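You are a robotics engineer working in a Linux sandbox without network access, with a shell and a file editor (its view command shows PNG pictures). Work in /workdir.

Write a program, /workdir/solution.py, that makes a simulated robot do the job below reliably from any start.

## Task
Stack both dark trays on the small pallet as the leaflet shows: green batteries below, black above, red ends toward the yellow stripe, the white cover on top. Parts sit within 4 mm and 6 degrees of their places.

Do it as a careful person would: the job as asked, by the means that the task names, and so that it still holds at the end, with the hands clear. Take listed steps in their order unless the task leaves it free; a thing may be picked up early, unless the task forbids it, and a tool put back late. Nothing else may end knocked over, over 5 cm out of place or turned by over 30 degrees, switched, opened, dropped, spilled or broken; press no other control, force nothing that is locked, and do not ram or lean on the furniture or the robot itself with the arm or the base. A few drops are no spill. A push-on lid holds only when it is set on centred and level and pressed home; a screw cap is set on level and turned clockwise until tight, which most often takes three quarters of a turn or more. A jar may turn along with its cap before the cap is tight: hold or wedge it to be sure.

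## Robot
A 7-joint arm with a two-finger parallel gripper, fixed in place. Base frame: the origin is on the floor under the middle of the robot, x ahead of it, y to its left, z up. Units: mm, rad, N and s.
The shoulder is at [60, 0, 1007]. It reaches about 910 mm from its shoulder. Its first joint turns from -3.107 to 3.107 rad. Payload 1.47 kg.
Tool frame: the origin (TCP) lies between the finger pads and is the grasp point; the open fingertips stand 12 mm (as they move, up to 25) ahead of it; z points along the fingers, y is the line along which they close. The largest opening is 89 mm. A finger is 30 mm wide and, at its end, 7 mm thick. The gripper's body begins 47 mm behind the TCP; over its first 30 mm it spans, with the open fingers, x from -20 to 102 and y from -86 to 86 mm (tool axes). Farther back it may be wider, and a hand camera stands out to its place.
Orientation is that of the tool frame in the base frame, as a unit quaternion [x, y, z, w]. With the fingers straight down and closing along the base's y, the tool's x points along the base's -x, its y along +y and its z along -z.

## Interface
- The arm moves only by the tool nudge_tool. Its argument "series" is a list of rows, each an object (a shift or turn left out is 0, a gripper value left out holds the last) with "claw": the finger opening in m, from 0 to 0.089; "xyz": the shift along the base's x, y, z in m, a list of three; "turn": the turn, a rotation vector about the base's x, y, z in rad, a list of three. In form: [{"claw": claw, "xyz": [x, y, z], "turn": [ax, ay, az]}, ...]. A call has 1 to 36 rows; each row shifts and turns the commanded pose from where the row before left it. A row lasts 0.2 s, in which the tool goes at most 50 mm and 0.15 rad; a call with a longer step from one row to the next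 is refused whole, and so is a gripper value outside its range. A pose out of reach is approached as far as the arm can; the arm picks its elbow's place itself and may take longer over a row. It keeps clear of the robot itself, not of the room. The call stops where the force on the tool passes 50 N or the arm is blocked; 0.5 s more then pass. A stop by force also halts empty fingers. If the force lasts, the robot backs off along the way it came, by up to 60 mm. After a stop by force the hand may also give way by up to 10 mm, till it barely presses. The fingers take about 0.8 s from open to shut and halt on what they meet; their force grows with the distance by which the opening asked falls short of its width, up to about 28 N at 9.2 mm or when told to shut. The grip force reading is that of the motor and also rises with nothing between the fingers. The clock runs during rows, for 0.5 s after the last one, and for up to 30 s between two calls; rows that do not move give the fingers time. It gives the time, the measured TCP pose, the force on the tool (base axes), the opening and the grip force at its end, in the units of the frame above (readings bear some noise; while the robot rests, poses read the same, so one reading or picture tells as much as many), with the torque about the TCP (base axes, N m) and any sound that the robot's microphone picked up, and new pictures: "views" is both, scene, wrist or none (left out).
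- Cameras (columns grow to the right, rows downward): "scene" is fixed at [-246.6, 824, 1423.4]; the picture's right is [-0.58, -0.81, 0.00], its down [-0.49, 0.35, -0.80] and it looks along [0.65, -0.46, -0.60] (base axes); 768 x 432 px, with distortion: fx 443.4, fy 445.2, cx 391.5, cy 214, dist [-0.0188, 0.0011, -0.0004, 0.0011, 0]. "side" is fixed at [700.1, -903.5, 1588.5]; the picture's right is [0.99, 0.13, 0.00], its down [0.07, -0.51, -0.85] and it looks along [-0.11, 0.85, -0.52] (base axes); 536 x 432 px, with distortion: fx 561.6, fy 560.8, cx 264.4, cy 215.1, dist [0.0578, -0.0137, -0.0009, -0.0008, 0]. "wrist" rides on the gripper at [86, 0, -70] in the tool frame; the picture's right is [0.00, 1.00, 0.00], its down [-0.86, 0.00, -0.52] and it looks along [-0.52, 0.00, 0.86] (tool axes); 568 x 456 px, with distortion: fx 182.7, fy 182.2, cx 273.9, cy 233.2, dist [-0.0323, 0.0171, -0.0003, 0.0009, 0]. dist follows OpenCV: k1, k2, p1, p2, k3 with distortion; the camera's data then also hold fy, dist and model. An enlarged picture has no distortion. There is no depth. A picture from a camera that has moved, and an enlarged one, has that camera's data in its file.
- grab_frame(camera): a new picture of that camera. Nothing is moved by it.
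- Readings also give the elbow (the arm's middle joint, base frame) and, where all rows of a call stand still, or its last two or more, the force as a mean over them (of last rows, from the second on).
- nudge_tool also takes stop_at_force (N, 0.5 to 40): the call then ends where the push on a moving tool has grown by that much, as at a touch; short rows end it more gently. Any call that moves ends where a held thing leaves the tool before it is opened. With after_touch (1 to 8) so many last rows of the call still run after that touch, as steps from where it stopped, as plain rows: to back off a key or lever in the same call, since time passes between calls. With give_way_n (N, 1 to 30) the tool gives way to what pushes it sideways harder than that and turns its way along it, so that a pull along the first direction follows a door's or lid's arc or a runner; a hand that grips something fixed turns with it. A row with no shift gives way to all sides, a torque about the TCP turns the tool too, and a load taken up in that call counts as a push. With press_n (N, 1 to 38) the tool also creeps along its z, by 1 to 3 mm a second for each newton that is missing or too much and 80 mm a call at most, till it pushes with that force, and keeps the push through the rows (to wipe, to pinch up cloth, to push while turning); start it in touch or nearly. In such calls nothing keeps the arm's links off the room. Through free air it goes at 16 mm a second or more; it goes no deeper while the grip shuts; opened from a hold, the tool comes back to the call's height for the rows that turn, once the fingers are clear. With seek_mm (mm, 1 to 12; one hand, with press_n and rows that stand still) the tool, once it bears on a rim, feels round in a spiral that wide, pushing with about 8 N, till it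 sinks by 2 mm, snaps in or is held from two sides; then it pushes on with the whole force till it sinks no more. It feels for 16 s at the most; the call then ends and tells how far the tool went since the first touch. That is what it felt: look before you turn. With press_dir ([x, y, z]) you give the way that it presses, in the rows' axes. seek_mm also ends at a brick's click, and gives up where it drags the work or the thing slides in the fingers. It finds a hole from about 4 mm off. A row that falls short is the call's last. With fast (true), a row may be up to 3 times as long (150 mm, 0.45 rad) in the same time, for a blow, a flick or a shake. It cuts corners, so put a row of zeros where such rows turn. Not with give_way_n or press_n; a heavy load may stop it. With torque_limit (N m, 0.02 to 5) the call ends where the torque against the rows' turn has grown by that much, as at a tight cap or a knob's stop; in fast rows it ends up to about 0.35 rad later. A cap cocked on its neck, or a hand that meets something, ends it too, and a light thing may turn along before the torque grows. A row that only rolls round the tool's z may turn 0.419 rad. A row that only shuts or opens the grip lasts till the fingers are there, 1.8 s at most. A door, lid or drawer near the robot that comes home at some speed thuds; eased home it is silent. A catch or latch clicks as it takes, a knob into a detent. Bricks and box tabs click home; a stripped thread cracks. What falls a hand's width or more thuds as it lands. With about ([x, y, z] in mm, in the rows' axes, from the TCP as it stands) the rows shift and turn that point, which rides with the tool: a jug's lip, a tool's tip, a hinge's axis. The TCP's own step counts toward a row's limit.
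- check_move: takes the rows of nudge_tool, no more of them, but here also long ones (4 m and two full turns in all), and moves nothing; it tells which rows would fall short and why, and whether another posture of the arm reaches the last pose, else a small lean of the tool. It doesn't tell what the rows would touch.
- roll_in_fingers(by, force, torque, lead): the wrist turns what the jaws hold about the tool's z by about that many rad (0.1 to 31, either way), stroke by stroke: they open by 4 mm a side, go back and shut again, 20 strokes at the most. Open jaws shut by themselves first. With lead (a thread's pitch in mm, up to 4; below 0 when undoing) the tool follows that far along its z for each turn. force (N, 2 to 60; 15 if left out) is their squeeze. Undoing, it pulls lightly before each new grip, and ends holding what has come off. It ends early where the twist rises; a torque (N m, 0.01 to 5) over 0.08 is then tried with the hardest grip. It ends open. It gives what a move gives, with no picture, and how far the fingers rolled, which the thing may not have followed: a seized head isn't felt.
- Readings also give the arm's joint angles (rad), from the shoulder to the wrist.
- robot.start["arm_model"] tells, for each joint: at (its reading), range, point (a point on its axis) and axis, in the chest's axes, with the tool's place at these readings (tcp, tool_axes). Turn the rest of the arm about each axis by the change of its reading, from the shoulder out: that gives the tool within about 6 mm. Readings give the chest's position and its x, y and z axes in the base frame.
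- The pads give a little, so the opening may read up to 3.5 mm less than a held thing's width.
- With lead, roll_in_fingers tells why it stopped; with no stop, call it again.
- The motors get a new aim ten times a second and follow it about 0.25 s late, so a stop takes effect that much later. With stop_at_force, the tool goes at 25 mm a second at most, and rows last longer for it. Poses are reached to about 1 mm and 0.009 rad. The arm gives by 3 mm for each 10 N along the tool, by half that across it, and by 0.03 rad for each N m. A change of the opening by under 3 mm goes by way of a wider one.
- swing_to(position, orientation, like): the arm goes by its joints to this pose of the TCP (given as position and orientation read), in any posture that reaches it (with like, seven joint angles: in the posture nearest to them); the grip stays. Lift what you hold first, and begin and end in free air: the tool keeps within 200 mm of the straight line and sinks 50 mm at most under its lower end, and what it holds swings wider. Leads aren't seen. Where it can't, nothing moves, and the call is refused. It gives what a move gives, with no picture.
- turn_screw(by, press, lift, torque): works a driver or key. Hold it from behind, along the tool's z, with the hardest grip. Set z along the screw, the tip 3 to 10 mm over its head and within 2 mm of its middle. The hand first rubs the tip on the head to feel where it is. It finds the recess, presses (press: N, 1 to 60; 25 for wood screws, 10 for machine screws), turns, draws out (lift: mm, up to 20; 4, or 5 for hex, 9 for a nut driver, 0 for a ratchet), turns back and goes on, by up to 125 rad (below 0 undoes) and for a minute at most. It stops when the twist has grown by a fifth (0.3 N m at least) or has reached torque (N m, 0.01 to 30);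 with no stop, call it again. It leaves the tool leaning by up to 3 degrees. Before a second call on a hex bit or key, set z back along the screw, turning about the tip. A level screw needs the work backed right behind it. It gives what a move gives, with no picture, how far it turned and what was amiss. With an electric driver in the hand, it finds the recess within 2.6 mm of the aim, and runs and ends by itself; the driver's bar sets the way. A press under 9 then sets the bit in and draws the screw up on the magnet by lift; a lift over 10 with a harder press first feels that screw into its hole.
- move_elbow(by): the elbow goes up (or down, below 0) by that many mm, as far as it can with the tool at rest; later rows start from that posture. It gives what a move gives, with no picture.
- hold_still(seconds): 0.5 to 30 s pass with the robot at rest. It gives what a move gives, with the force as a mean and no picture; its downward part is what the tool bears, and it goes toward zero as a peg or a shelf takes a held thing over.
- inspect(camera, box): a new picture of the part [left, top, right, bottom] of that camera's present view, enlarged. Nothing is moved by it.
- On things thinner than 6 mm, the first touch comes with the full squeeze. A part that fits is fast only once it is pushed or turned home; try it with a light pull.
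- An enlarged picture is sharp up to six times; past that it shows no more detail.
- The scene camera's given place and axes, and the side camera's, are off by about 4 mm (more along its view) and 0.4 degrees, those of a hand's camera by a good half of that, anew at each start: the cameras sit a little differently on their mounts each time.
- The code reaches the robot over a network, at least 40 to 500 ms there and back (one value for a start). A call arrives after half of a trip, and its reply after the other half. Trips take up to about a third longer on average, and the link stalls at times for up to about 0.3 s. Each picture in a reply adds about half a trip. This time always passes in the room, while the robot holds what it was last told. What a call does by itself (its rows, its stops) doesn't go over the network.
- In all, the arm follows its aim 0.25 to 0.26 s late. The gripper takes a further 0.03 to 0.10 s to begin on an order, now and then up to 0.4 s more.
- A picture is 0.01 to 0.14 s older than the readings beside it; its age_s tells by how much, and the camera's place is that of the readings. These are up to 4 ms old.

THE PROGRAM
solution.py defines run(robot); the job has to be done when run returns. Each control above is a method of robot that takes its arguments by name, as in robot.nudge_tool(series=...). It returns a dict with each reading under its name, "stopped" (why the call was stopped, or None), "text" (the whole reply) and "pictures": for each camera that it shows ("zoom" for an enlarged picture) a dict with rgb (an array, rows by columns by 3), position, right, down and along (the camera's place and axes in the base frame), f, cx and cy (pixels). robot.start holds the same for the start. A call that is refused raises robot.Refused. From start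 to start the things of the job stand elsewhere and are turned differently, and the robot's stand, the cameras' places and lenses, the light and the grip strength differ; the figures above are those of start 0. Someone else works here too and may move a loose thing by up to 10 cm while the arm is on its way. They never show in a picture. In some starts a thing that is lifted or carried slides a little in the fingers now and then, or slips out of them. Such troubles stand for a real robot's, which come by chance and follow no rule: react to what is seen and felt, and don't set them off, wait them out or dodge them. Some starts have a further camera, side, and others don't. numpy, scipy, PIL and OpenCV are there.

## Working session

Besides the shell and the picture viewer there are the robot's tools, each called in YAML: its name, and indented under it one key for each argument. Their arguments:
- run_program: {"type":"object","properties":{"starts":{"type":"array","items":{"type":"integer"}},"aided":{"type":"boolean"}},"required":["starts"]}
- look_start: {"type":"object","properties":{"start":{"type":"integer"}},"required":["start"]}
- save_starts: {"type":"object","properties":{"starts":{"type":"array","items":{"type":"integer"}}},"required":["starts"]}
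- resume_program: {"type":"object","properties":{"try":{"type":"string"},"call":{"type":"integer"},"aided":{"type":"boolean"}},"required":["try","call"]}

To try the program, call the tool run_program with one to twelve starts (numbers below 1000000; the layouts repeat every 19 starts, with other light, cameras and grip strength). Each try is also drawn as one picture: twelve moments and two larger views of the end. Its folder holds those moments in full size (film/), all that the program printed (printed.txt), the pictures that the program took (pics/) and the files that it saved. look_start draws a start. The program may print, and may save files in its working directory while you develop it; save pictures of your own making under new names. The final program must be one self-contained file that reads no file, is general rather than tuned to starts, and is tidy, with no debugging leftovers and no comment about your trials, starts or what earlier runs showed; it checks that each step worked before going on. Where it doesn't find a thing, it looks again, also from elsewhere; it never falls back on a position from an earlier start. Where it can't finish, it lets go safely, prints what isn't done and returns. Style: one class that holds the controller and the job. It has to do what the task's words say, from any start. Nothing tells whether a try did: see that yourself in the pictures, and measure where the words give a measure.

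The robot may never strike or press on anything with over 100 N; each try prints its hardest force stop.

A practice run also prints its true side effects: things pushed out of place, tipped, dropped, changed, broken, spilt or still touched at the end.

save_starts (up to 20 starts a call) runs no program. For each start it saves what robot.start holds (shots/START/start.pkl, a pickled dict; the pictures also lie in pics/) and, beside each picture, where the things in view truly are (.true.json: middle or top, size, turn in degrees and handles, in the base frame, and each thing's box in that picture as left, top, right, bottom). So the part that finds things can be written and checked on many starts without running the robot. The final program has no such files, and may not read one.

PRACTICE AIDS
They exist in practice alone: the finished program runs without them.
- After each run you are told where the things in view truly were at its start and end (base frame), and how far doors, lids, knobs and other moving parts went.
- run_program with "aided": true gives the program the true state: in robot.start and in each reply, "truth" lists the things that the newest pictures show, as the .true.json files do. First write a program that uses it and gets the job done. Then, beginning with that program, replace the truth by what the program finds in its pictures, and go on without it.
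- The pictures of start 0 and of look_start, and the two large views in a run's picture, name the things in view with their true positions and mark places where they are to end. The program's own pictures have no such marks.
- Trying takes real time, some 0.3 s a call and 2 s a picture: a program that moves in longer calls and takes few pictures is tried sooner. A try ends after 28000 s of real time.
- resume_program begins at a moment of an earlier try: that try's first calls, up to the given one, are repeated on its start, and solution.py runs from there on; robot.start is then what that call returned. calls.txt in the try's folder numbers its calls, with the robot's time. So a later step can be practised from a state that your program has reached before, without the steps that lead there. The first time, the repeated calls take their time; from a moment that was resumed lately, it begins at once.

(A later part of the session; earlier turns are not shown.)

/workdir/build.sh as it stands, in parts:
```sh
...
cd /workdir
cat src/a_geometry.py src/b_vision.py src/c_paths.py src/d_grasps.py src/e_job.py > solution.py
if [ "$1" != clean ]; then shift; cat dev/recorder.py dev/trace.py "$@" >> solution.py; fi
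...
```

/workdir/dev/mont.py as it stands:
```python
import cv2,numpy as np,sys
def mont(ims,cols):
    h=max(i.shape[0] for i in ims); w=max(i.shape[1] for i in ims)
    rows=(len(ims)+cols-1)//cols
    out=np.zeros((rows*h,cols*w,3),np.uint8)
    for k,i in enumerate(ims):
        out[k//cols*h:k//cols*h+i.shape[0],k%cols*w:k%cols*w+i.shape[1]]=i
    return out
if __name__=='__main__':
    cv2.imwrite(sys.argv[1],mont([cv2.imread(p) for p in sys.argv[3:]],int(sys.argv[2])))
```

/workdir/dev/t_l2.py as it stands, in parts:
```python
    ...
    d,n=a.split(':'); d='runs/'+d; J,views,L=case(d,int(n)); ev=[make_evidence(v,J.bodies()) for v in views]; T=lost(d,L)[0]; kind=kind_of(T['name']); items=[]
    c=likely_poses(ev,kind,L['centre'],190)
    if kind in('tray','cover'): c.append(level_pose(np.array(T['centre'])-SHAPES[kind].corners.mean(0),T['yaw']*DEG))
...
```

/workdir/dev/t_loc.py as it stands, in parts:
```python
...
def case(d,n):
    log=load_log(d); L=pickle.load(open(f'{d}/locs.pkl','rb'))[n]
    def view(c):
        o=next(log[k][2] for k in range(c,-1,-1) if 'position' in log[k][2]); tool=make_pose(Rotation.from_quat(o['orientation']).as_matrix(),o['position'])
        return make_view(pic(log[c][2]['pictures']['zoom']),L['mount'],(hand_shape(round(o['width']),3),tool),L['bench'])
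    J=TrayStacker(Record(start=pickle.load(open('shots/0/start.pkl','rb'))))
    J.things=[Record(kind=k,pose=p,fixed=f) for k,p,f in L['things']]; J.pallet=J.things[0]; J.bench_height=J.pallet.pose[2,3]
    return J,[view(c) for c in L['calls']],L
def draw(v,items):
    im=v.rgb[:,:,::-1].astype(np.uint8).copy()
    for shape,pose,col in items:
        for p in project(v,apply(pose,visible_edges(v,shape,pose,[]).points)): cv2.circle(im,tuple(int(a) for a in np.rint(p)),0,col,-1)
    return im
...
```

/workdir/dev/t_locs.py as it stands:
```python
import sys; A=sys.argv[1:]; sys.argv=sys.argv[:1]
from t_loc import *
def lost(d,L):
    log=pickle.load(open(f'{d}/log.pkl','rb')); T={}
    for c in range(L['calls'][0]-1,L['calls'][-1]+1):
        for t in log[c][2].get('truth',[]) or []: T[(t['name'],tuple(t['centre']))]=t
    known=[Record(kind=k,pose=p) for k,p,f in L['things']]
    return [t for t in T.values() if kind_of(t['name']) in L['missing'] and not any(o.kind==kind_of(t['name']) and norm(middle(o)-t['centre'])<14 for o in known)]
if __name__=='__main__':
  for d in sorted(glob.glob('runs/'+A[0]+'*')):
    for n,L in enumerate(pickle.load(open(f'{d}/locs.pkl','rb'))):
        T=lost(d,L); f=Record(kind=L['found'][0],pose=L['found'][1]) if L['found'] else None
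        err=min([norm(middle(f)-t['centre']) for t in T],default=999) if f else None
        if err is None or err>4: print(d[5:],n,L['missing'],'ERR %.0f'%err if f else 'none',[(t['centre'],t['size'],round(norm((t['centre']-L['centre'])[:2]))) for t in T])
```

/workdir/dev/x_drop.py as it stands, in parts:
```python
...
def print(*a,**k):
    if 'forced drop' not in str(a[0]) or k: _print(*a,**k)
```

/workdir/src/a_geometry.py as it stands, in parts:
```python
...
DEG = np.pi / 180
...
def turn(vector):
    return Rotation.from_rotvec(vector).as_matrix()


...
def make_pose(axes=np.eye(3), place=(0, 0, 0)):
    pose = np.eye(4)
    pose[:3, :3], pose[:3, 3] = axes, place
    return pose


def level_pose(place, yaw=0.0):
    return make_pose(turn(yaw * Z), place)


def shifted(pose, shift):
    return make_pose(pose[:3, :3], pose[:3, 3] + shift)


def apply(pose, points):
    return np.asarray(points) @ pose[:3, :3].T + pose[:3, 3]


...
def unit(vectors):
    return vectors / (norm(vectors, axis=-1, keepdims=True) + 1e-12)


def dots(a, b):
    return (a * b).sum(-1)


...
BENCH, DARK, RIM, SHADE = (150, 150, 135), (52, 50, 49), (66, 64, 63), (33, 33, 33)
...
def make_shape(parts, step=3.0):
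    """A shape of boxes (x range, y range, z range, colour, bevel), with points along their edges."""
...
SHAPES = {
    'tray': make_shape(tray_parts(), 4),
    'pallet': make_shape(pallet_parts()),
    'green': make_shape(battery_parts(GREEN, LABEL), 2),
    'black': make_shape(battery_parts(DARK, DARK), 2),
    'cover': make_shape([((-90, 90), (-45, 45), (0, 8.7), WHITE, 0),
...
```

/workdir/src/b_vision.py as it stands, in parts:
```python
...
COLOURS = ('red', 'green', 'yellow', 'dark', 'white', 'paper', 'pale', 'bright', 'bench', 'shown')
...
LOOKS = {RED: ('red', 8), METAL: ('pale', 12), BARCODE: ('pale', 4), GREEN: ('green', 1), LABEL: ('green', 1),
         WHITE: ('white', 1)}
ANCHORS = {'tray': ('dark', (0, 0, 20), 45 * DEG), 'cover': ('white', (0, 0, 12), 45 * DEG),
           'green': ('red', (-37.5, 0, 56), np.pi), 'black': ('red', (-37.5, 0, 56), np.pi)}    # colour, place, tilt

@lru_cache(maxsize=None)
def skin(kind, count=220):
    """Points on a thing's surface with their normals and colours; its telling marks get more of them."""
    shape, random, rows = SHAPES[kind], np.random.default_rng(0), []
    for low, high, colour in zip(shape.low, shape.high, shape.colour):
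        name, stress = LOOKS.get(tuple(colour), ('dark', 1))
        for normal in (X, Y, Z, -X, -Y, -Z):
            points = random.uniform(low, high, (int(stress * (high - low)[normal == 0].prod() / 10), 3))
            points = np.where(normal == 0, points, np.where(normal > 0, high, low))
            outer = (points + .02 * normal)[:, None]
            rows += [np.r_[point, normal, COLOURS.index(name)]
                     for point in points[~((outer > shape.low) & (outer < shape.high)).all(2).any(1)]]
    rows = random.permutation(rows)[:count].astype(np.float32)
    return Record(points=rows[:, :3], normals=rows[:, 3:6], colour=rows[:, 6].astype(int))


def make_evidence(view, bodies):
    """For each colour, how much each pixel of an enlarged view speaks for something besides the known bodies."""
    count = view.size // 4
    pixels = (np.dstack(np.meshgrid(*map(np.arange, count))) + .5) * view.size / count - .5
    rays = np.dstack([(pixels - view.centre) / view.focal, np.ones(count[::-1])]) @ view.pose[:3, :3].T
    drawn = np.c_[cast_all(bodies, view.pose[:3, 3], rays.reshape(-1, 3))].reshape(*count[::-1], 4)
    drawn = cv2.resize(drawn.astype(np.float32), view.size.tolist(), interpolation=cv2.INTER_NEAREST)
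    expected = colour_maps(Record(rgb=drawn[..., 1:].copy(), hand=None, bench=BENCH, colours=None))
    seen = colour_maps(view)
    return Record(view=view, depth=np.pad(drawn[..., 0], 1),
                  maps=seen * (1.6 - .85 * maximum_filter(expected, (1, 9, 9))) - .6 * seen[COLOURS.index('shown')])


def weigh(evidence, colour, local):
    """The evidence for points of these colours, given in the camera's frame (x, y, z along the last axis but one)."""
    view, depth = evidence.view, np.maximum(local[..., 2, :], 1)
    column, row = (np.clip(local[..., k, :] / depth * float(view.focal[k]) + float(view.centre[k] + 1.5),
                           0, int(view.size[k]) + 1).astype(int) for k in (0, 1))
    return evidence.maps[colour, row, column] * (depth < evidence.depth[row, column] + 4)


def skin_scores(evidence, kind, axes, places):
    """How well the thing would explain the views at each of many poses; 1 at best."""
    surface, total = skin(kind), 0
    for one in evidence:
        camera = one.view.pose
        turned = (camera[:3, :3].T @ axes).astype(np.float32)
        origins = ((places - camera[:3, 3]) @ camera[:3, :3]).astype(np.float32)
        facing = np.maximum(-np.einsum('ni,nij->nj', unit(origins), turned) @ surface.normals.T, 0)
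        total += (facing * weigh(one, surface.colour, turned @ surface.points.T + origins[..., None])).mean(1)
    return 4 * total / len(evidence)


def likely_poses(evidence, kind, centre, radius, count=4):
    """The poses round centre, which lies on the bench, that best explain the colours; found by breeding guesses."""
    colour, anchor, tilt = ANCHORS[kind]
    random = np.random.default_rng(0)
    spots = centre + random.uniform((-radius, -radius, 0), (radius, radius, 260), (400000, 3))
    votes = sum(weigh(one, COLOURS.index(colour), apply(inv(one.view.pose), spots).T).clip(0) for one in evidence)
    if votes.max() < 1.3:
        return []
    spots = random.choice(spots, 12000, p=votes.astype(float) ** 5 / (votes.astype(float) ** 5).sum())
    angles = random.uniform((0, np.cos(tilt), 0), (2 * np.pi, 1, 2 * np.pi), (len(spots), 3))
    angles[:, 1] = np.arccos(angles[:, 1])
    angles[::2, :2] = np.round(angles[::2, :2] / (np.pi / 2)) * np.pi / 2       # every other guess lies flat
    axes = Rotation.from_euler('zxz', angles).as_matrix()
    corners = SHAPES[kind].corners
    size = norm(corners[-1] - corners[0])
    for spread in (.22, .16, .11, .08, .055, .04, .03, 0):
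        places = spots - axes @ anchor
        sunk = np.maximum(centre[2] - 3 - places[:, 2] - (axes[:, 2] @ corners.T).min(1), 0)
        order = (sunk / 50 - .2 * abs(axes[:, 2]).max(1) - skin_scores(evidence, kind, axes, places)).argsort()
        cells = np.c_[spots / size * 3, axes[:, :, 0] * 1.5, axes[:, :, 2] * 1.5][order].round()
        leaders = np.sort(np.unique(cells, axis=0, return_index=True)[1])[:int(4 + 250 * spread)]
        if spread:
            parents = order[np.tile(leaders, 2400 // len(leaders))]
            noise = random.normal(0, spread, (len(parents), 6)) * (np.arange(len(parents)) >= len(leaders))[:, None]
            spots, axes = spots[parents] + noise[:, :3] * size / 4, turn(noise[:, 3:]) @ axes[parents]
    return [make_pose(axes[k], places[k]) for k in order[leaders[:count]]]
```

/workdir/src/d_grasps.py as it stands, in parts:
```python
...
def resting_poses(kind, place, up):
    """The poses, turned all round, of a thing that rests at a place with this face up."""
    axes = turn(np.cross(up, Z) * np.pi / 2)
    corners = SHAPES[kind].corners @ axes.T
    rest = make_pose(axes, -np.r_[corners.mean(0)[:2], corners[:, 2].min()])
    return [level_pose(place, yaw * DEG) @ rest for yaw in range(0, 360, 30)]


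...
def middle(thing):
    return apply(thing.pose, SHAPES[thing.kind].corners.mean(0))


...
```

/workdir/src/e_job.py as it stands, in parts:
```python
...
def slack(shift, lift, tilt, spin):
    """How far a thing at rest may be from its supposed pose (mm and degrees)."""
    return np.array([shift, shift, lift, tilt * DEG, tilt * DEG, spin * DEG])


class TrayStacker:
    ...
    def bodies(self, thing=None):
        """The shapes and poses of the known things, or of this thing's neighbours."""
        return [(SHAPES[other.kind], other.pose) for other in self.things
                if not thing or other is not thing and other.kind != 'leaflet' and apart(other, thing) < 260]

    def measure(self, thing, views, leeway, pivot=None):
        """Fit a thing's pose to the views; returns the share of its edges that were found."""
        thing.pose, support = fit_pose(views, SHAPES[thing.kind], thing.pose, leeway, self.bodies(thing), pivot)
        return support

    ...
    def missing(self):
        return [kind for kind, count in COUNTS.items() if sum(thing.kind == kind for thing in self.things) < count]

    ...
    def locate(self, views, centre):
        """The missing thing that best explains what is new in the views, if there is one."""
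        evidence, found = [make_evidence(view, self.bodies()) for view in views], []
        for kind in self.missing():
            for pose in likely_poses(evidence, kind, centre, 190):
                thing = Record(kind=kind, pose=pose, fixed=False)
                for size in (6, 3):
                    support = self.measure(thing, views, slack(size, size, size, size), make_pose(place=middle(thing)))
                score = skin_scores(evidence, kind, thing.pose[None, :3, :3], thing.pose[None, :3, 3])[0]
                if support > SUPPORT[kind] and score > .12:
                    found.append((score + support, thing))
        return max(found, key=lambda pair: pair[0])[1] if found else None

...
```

View /workdir/v/m.png

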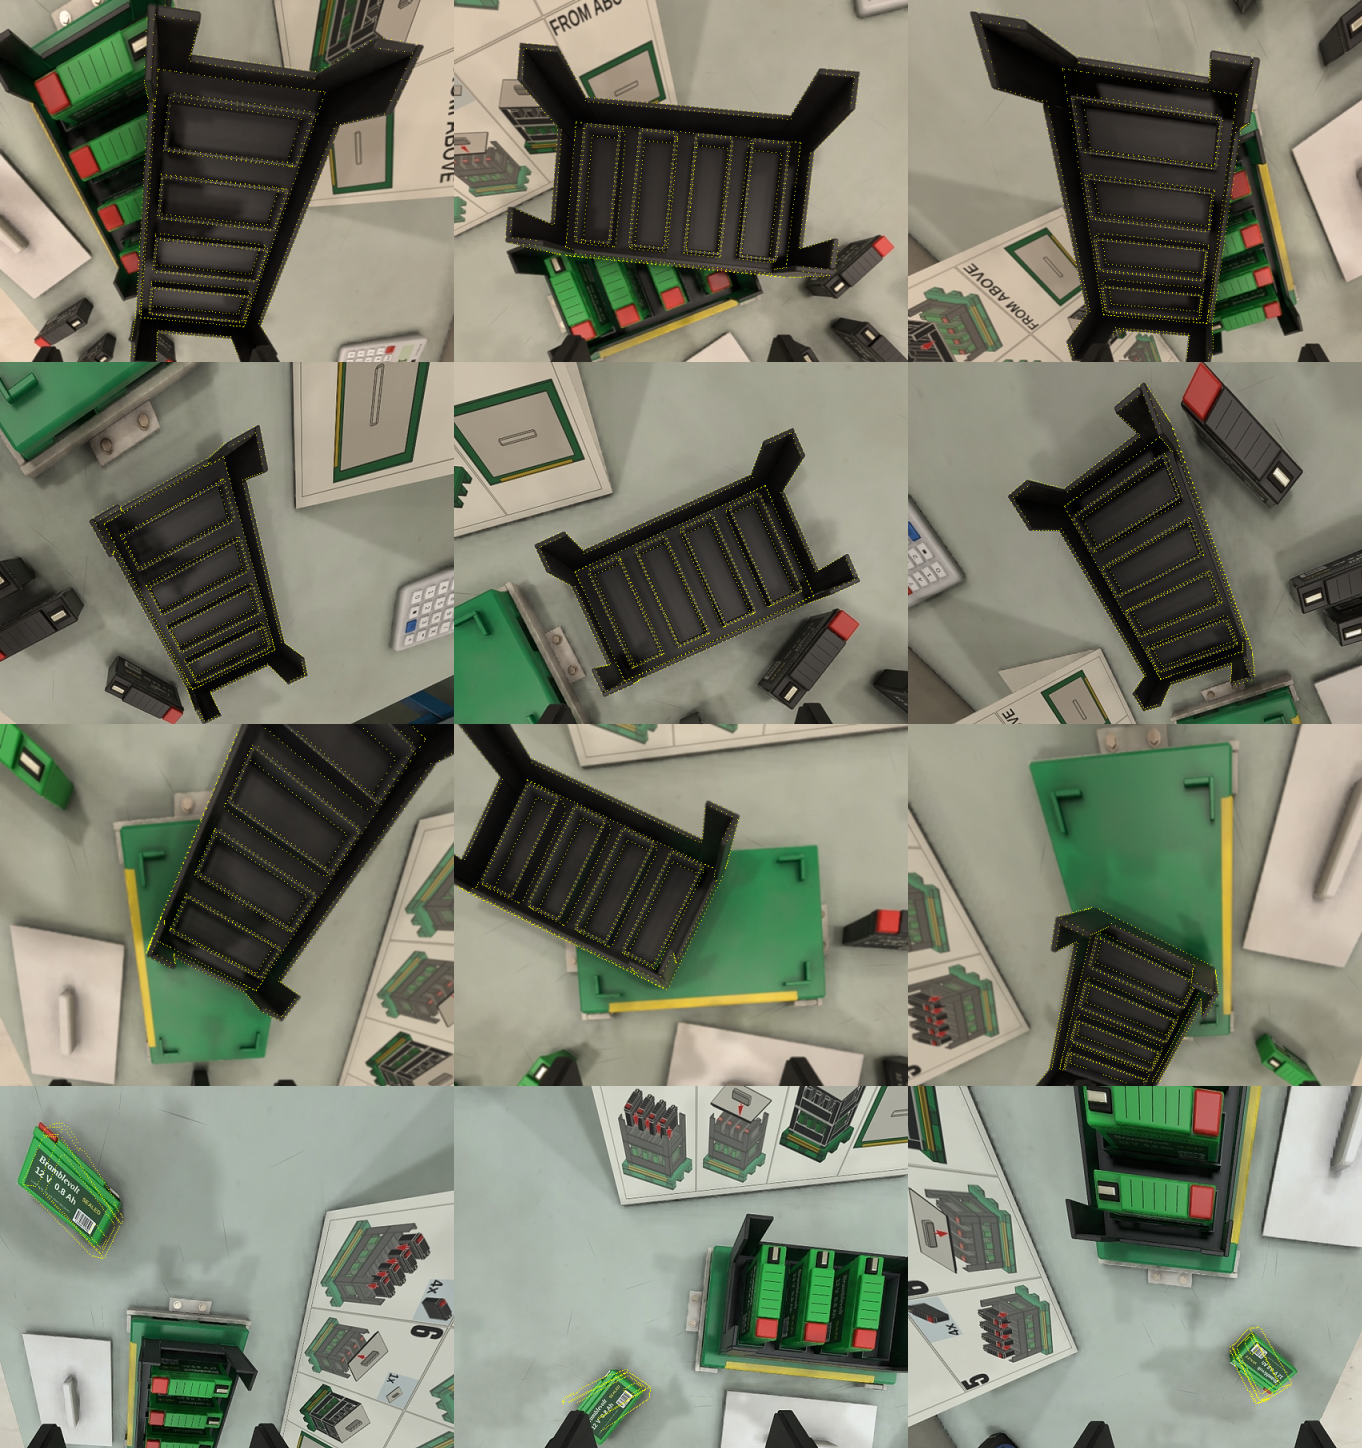

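```bash
cd /workdir && cp -r src src_c4 && python3 - <<'EOF'
p='src/b_vision.py'; s=open(p).read()
a=s.index("ANCHORS = {"); b=s.index("@lru_cache(maxsize=None)\ndef skin")
s=s[:a]+'''MARKS = {'tray': [('dark', (0, 0, 20))], 'cover': [('white', (0, 0, 12))],
         'green': [('red', (-37.5, 0, 56)), ('green', (0, 0, 29))],
         'black': [('red', (-37.5, 0, 56)), ('dark', (0, 0, 29))]}
TRAY_HULL = make_shape([((-110, 110), (-65, 65), (7, 36), DARK, 0)] +
                       [((s * 88, s * 110), (t * 45, t * 65), (36, 80), DARK, 0) for s, t in product((-1, 1), repeat=2)])


'''+s[b:]
s=s.replace("shape, random, rows = SHAPES[kind], np.random.default_rng(0), []","shape, random, rows = TRAY_HULL if kind == 'tray' else SHAPES[kind], np.random.default_rng(0), []")
a=s.index("def skin_scores"); 
s=s[:a]+'''def skin_scores(evidence, kind, axes, places):
    """How much of the views the thing would explain at each of many poses; about 1 at best."""
    surface, total = skin(kind), 0
    for one in evidence:
        camera = one.view.pose
        turned = (camera[:3, :3].T @ axes).astype(np.float32)
        origins = ((places - camera[:3, 3]) @ camera[:3, :3]).astype(np.float32)
        local = turned @ surface.points.T + origins[..., None]
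        facing = -np.einsum('ni,nij->nj', origins, turned) @ surface.normals.T - dots(surface.points, surface.normals)
        area = np.maximum(facing, 0) * np.einsum('nij,nij->nj', local, local) ** -1.5
        total += (area * weigh(one, surface.colour, local)).mean(1)
    return 4 * 280 ** 2 * total / len(evidence)


def likely_poses(evidence, kind, mark, centre, count=3):
    """The poses round centre, which lies on the bench, that best explain the colours.

    Guesses that put the mark (colour, place) where its colour is seen are bred for some generations.
    """
    colour, anchor = mark
    random = np.random.default_rng(0)
    spots = centre + random.uniform((-200, -200, 0), (200, 200, 260), (400000, 3))
    votes = sum(weigh(one, COLOURS.index(colour), apply(inv(one.view.pose), spots).T).clip(0) for one in evidence)
    if votes.max() < 1.3:
        return []
    spots = random.choice(spots, 12000, p=votes.astype(float) ** 5 / (votes.astype(float) ** 5).sum())
    least_up = np.cos(50 * DEG) if kind in ('tray', 'cover') else -1
    angles = random.uniform((0, least_up, 0), (2 * np.pi, 1, 2 * np.pi), (len(spots), 3))
    angles[:, 1] = np.arccos(angles[:, 1])
    angles[::2, :2] = np.round(angles[::2, :2] / (np.pi / 2)) * np.pi / 2       # every other guess lies flat
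    axes = Rotation.from_euler('zxz', angles).as_matrix()
    corners = SHAPES[kind].corners
    size = norm(corners[-1] - corners[0])
    for spread in (.22, .16, .11, .08, .055, .04, .03, 0):
        places = spots - axes @ anchor
        sunk = np.maximum(centre[2] - 3 - places[:, 2] - (axes[:, 2] @ corners.T).min(1), 0)
        order = (sunk / 50 - .2 * abs(axes[:, 2]).max(1) - skin_scores(evidence, kind, axes, places)).argsort()
        cells = np.c_[spots / size * 3, axes[:, :, 0] * 1.5, axes[:, :, 2] * 1.5][order].round()
        leaders = np.sort(np.unique(cells, axis=0, return_index=True)[1])[:int(4 + 250 * spread)]
        if spread:
            parents = order[np.tile(leaders, 2400 // len(leaders))]
            noise = random.normal(0, spread, (len(parents), 6)) * (np.arange(len(parents)) >= len(leaders))[:, None]
            spots, axes = spots[parents] + noise[:, :3] * size / 4, turn(noise[:, 3:]) @ axes[parents]
    return [make_pose(axes[k], places[k]) for k in order[leaders[:count]]]

'''
open(p,'w').write(s)
p='src/e_job.py'; s=open(p).read()
s=s.replace("""        for kind in self.missing():
            for pose in likely_poses(evidence, kind, centre, 190):""","""        for kind, mark in ((kind, mark) for kind in self.missing() for mark in MARKS[kind]):
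            for pose in likely_poses(evidence, kind, mark, centre):""")
open(p,'w').write(s)
for p in ('dev/t_l2.py','dev/t_loc.py'):
    s=open(p).read().replace("likely_poses(ev,kind,L['centre'],190)","[q for m in MARKS[kind] for q in likely_poses(ev,kind,m,L['centre'])]"); open(p,'w').write(s)
EOF
time python3 dev/t_l2.py 013_start20:5 013_start21:0 013_start30:0 013_start27:3 013_start30:8
```

```text
013_start20:5 tray 729.79->-0.74 sup 0.20 off [ -9.9 -24.4 104. ] [ -8.9 -19.   98.4] x [ 34. -87. -36.] z [76.  2. 65.]
013_start20:5 tray 292.86->0.42 sup 0.20 off [ -5.9 -65.9  86.1] [ -3.2 -72.4  78.5] x [ 53. -71. -48.] z [ 53. -17.  83.]
013_start20:5 tray 175.77->0.19 sup 0.16 off [ -6.3   4.4 102.3] [ -4.2  10.5 106.8] x [ 44. -10. -90.] z [ 84. -30.  44.]
013_start20:5 tray 1.28->1.29 sup 0.71 off [0. 0. 0.] [ 0.8 -0.7 -0. ] x [-31.  95.  -2.] z [ -2.   1. 100.]
013_start21:0 tray 1.24->1.16 sup 0.25 off [ 2.9 -1.9 36.3] [-8.1 -5.9 28.4] x [-67.  74.   3.] z [ 35.  34. -87.]
013_start21:0 tray 1.21->1.16 sup 0.19 off [ 5.3 -2.2 38.2] [ 7.3  6.9 38.7] x [-67.  74.   1.] z [ 40.  37. -84.]
013_start21:0 tray 1.19->1.15 sup 0.30 off [ 3.3  1.2 40.8] [ 8.   8.4 39.6] x [-68.  73.   3.] z [ 34.  36. -87.]
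013_start21:0 tray 1.07->1.10 sup 0.85 off [0. 0. 0.] [-0.7  1.   0.4] x [ 67. -74.  -0.] z [ -0.  -0. 100.]
013_start30:0 tray 176.79->0.59 sup 0.18 off [ 17.2   0.4 115. ] [ 22.    6.4 107.9] x [ -6. -66. -75.] z [ 25. -73.  63.]
013_start30:0 tray 90.91->0.54 sup 0.14 off [ 12.9  -5.9 116.4] [ 18.7  -6.9 118.8] x [ -9. -77. -64.] z [ 42. -61.  67.]
013_start30:0 tray 61.82->0.79 sup 0.15 off [-31.4  -5.5 118.9] [-29.4  -9.2 116.9] x [-29.  63.  73.] z [-14. -78.  61.]
013_start30:0 tray 0.96->0.98 sup 0.69 off [0. 0. 0.] [-0.4  0.3  0.1] x [-26.  96.  -3.] z [  0.   3. 100.]
013_start27:3 green 0.26->0.33 sup 0.77 off [ 3.6 -0.5 15.5] [0.6 0.6 0.4] x [98. 22.  0.] z [-22.  97.  -2.]
013_start27:3 green 0.25->0.27 sup 0.52 off [-0.  -1.6 16.2] [3.  0.6 5.8] x [ 95.  22. -21.] z [-24.  97.  -4.]
013_start27:3 green 0.25->0.25 sup 0.47 off [ 1.3 -1.  19. ] [4.  0.5 9. ] x [ 94.  23. -27.] z [-24.  97.  -3.]
013_start27:3 green 0.34->0.33 sup 0.81 off [ 1.6 -0.   0.9] [0.7 0.6 0.2] x [98. 22.  1.] z [-22.  98.  -2.]
013_start27:3 green 0.29->0.24 sup 0.28 off [ 8.2 11.3  1. ] [ 9.9 10.  -4.5] x [-94.  32. -10.] z [-31. -95.  -7.]
013_start27:3 green 0.29->0.24 sup 0.74 off [-1.4 -1.1  4.4] [0.7 0.6 0.3] x [-98. -22.  -0.] z [-22.  97.  -2.]
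013_start30:8 green 0.34->0.30 sup 0.09 off [ 5.   5.1 20.6] [ 8.5  0.5 16.3] x [73. 59. 36.] z [-43.  80. -42.]
013_start30:8 green 0.32->0.28 sup 0.09 off [ 3.6  5.7 18. ] [8.1 5.8 9.2] x [81. 35. 47.] z [-29.  94. -18.]
013_start30:8 green 0.32->0.26 sup 0.10 off [ 4.6  5.7 16.3] [ 8.1  6.3 15.2] x [80. 44. 41.] z [-36.  90. -26.]
013_start30:8 green 0.37->0.21 sup 0.12 off [9.2 2.6 7.4] [15.8  6.6  3.4] x [ 66.  67. -34.] z [-72.  44. -54.]
013_start30:8 green 0.35->0.23 sup 0.13 off [11.4  4.1  8.2] [17.3  8.   4.1] x [ 67.  73. -14.] z [-65.  49. -58.]
013_start30:8 green 0.34->0.30 sup 0.12 off [ 3.4  2.6 27.6] [ 3.7  2.4 19.6] x [82. 50. 29.] z [-29.  79. -54.]
real	1m50.892s
user	2m24.480s
sys	0m2.057s
```

```bash
cd /workdir && python3 - <<'EOF'
p='src/b_vision.py'; s=open(p).read()
a=s.index("TRAY_HULL = "); b=s.index("def make_evidence")
s=s[:a]+'''

@lru_cache(maxsize=None)
def skin(kind, count=220):
    """Points on a thing's surface with their normals and colours; its telling marks get more of them.

    A thing of one colour is told by its outer edges, which count from whichever side they are seen.
    """
    shape, random, rows = SHAPES[kind], np.random.default_rng(0), []
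    plain = len(MARKS[kind]) == 1
    if plain:
        points = shape.points - 1.5 * (shape.first + shape.second)
        rows = [np.r_[point, 0, 0, 0, COLOURS.index(MARKS[kind][0][0])]
                for point in points[(abs(points[:, :2]) > (105, 60)).any(1)]]
    for low, high, colour in [] if plain else zip(shape.low, shape.high, shape.colour):
        name, stress = LOOKS.get(tuple(colour), ('dark', 1))
        for normal in (X, Y, Z, -X, -Y, -Z):
            points = random.uniform(low, high, (int(stress * (high - low)[normal == 0].prod() / 10), 3))
            points = np.where(normal == 0, points, np.where(normal > 0, high, low))
            outer = (points + .02 * normal)[:, None]
            rows += [np.r_[point, normal, COLOURS.index(name)]
                     for point in points[~((outer > shape.low) & (outer < shape.high)).all(2).any(1)]]
    rows = random.permutation(rows)[:count].astype(np.float32)
    return Record(points=rows[:, :3], normals=rows[:, 3:6], colour=rows[:, 6].astype(int), plain=plain)


'''+s[b:]
a=s.index("def skin_scores"); b=s.index("def likely_poses")
s=s[:a]+'''def skin_scores(evidence, kind, axes, places):
    """How well the thing would explain the views at each of many poses; 1 at best."""
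    surface, total = skin(kind), 0
    for one in evidence:
        camera = one.view.pose
        turned = (camera[:3, :3].T @ axes).astype(np.float32)
        origins = ((places - camera[:3, 3]) @ camera[:3, :3]).astype(np.float32)
        facing = 4 * np.maximum(-np.einsum('ni,nij->nj', unit(origins), turned) @ surface.normals.T, 0) + surface.plain
        total += (facing * weigh(one, surface.colour, turned @ surface.points.T + origins[..., None])).mean(1)
    return total / len(evidence)


'''+s[b:]
open(p,'w').write(s)
EOF
export OMP_NUM_THREADS=1; time python3 dev/t_l2.py 013_start20:5 013_start21:0 013_start30:0 013_start30:8
```

```text
013_start20:5 tray 0.87->0.84 sup 0.35 off [ 24.2  10.2 -79.8] [ 22.6   6.8 -75.4] x [ 30. -95.  -2.] z [-95. -30.   2.]
013_start20:5 tray 0.86->0.84 sup 0.32 off [ 25.5  11.7 -81.9] [ 23.2   7.  -75.5] x [ 31. -95.  -2.] z [-95. -31.   1.]
013_start20:5 tray 0.85->0.81 sup 0.40 off [ 18.8   9.4 -81.3] [ 15.1   4.5 -75.6] x [ 30. -95.  -2.] z [-95. -30.  -2.]
013_start20:5 tray 0.64->0.70 sup 0.71 off [0. 0. 0.] [ 0.8 -0.7 -0. ] x [-31.  95.  -2.] z [ -2.   1. 100.]
013_start21:0 tray 0.61->0.57 sup 0.20 off [-15.2  12.6  75.5] [-15.1  18.9  71. ] x [-18. -19.  97.] z [71. 65. 26.]
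013_start21:0 tray 0.60->0.59 sup 0.27 off [-22.6   2.7  68.1] [-30.1  -0.9  67.9] x [  6.  -2. 100.] z [74. 67. -3.]
013_start21:0 tray 0.60->0.57 sup 0.27 off [-31.2   5.9  69.2] [-23.9   1.8  71.1] x [  2.  -8. 100.] z [74. 67.  4.]
013_start21:0 tray 0.98->0.99 sup 0.85 off [0. 0. 0.] [-0.7  1.   0.4] x [ 67. -74.  -0.] z [ -0.  -0. 100.]
013_start30:0 tray 0.67->0.52 sup 0.70 off [ -2.7   8.7 -15.9] [-0.4  0.3  0. ] x [ 26. -96.   3.] z [  0.   3. 100.]
013_start30:0 tray 0.63->0.48 sup 0.26 off [-0.8  1.   1.2] [ 0.6 -2.6  7.1] x [ 26. -94.  21.] z [-7. 20. 98.]
013_start30:0 tray 0.62->0.60 sup 0.32 off [ -3.1  17.6 -19.4] [-1.8  6.6 -3.2] x [ 26. -96.   6.] z [ -2.   5. 100.]
013_start30:0 tray 0.56->0.59 sup 0.69 off [0. 0. 0.] [-0.4  0.3  0.1] x [-26.  96.  -3.] z [  0.   3. 100.]
013_start30:8 green 0.28->0.19 sup 0.18 off [18.6  6.5  1. ] [12.7  2.2 -5.2] x [46.  8. 88.] z [ -6. 100.  -6.]
013_start30:8 green 0.27->0.21 sup 0.13 off [18.8  8.7 -6.4] [ 13.8   4.9 -12.5] x [72. 54. 44.] z [-42.  84. -34.]
013_start30:8 green 0.27->0.18 sup 0.12 off [19.8  9.3 -8.7] [ 9.4  0.8 -8.2] x [78. 48. 40.] z [-37.  87. -31.]
013_start30:8 green 0.30->0.16 sup 0.10 off [ -3.   -9.  -11.9] [ -9.9 -18.7 -18.3] x [-69. -71. -18.] z [ 72. -70.   1.]
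013_start30:8 green 0.35->0.26 sup 0.12 off [11.3  2.   6.4] [11.7  7.1  7.5] x [ 59.  76. -28.] z [-61.  19. -77.]
013_start30:8 green 0.32->0.28 sup 0.17 off [ 14.9   9.5 -13.3] [ 12.6   9.9 -13.1] x [59. 81.  1.] z [-45.  34. -83.]
real	1m7.416s
user	1m4.857s
sys	0m1.548s
```

View /workdir/v/m.png

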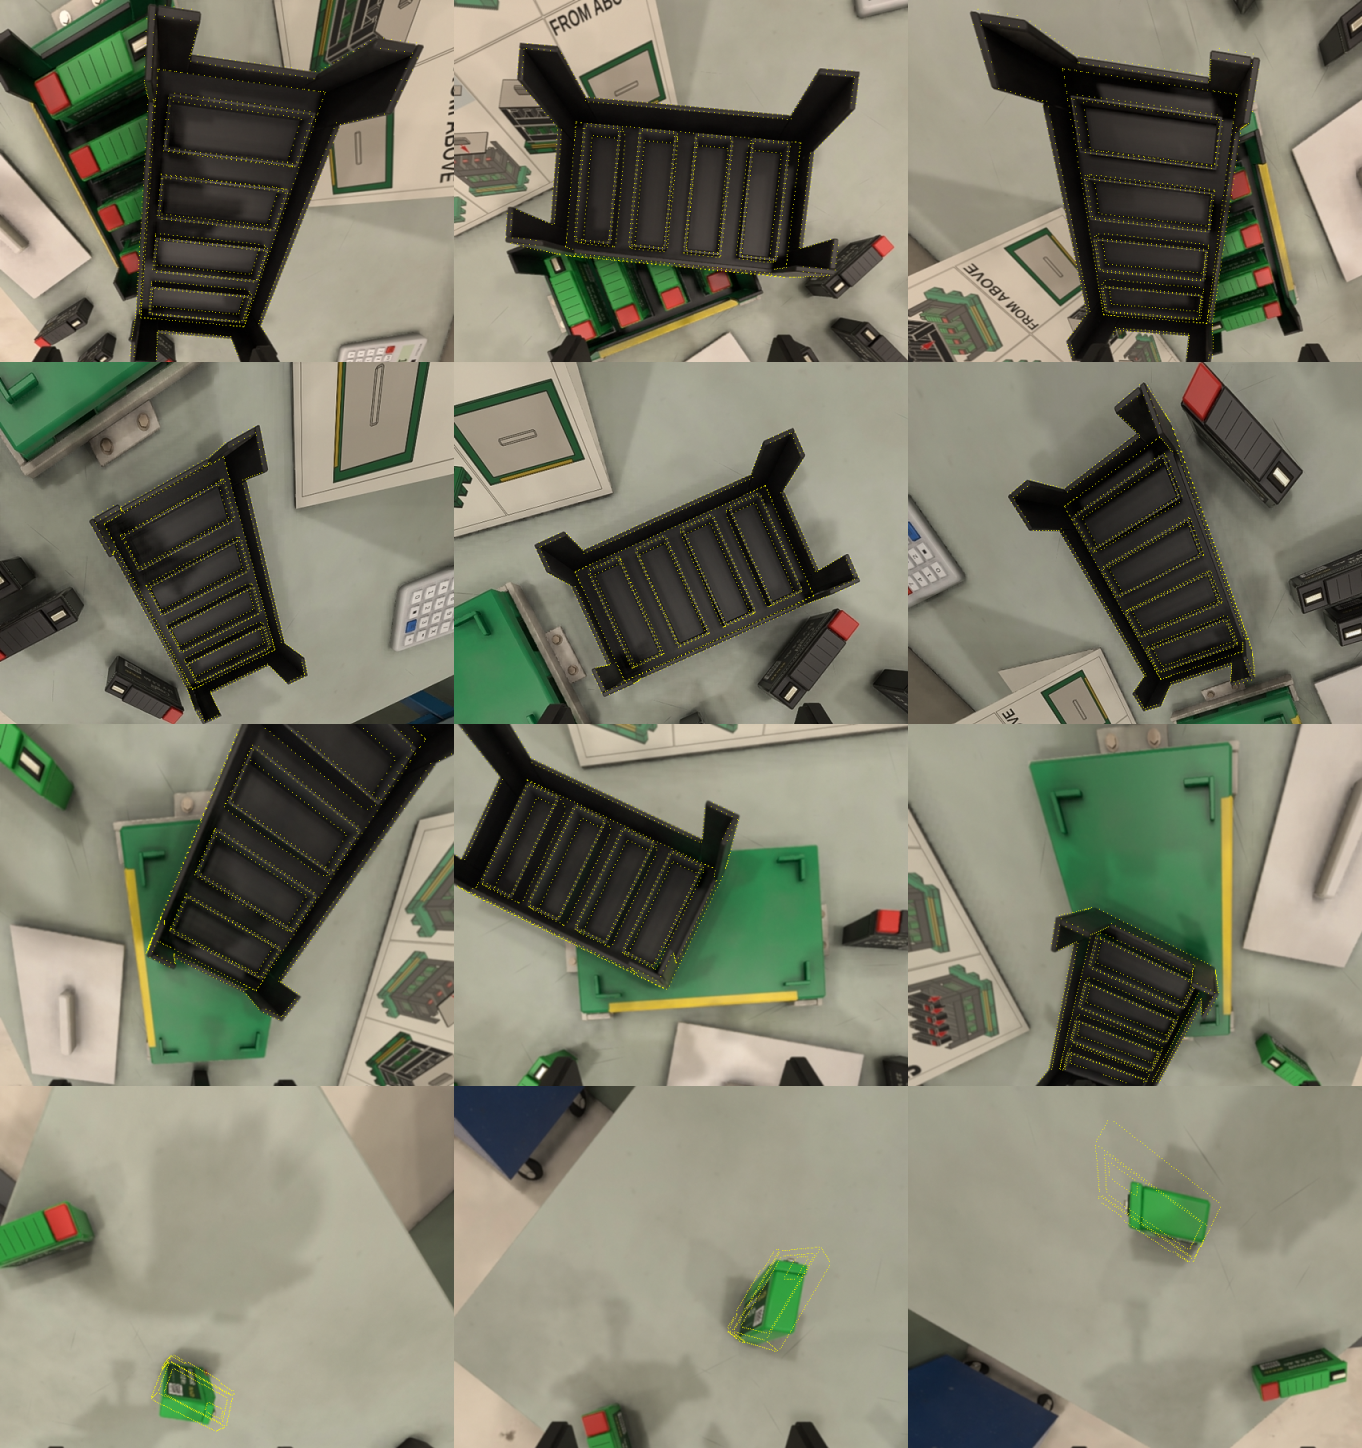

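```bash
cd /workdir && cat > dev/t_l3.py <<'EOF'
import sys; B=sys.argv[1:]; sys.argv=sys.argv[:1]
from t_locs import *
exec(src('c_paths'))
d='runs/013_start30'; J,views,L=case(d,8); ev=[make_evidence(v,J.bodies()) for v in views]
P=[p for up in(X,-X) for y in range(0,30,6) for p in resting_poses('green',np.array([206,613,740.]),up) for p in [shifted(level_pose([0,0,0],y*DEG)@shifted(p,[-206,-613,0]),[206,613,0])]]
P=np.array(P); s=skin_scores(ev,'green',P[:,:3,:3],P[:,:3,3]); 
for k in s.argsort()[::-1][:3]:
    t=Record(kind='green',pose=P[k],fixed=False)
    for size in (6,3): sup=J.measure(t,views,slack(size,size,size,size),make_pose(place=middle(t)))
    print(s[k],[round(float(skin_scores([e],'green',P[k:k+1,:3,:3],P[k:k+1,:3,3])[0]),2) for e in ev],sup,middle(t),t.pose[:3,0],t.pose[:3,2])
ims=[]
for e in ev:
    m=e.maps[[COLOURS.index(c) for c in('dark','green','red')],1:-1,1:-1].transpose(1,2,0); ims.append(cv2.resize(((m+.6)*150).clip(0,255).astype(np.uint8),None,fx=.6,fy=.6))
for v in views: ims.append(cv2.resize(draw(v,[(SHAPES['green'],t.pose,(0,255,255))]),None,fx=.6,fy=.6,interpolation=cv2.INTER_AREA))
cv2.imwrite('v/m.png',mont(ims,5))
EOF
python3 dev/t_l3.py
```

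```text
0.18346323 [0.28, 0.34, 0.18, 0.07, 0.05] 0.6843257504551465 [205.6 612.3 787.4] [-0. -0.  1.] [0.3 1.  0. ]
0.18023585 [0.27, 0.37, 0.17, 0.04, 0.05] 0.6713557179957332 [205.6 612.3 787.4] [-0. -0.  1.] [0.3 1.  0. ]
0.17005031 [0.24, 0.36, 0.16, 0.05, 0.04] 0.6854414476862356 [205.6 612.3 787.4] [-0. -0.  1.] [0.3 1.  0. ]
```

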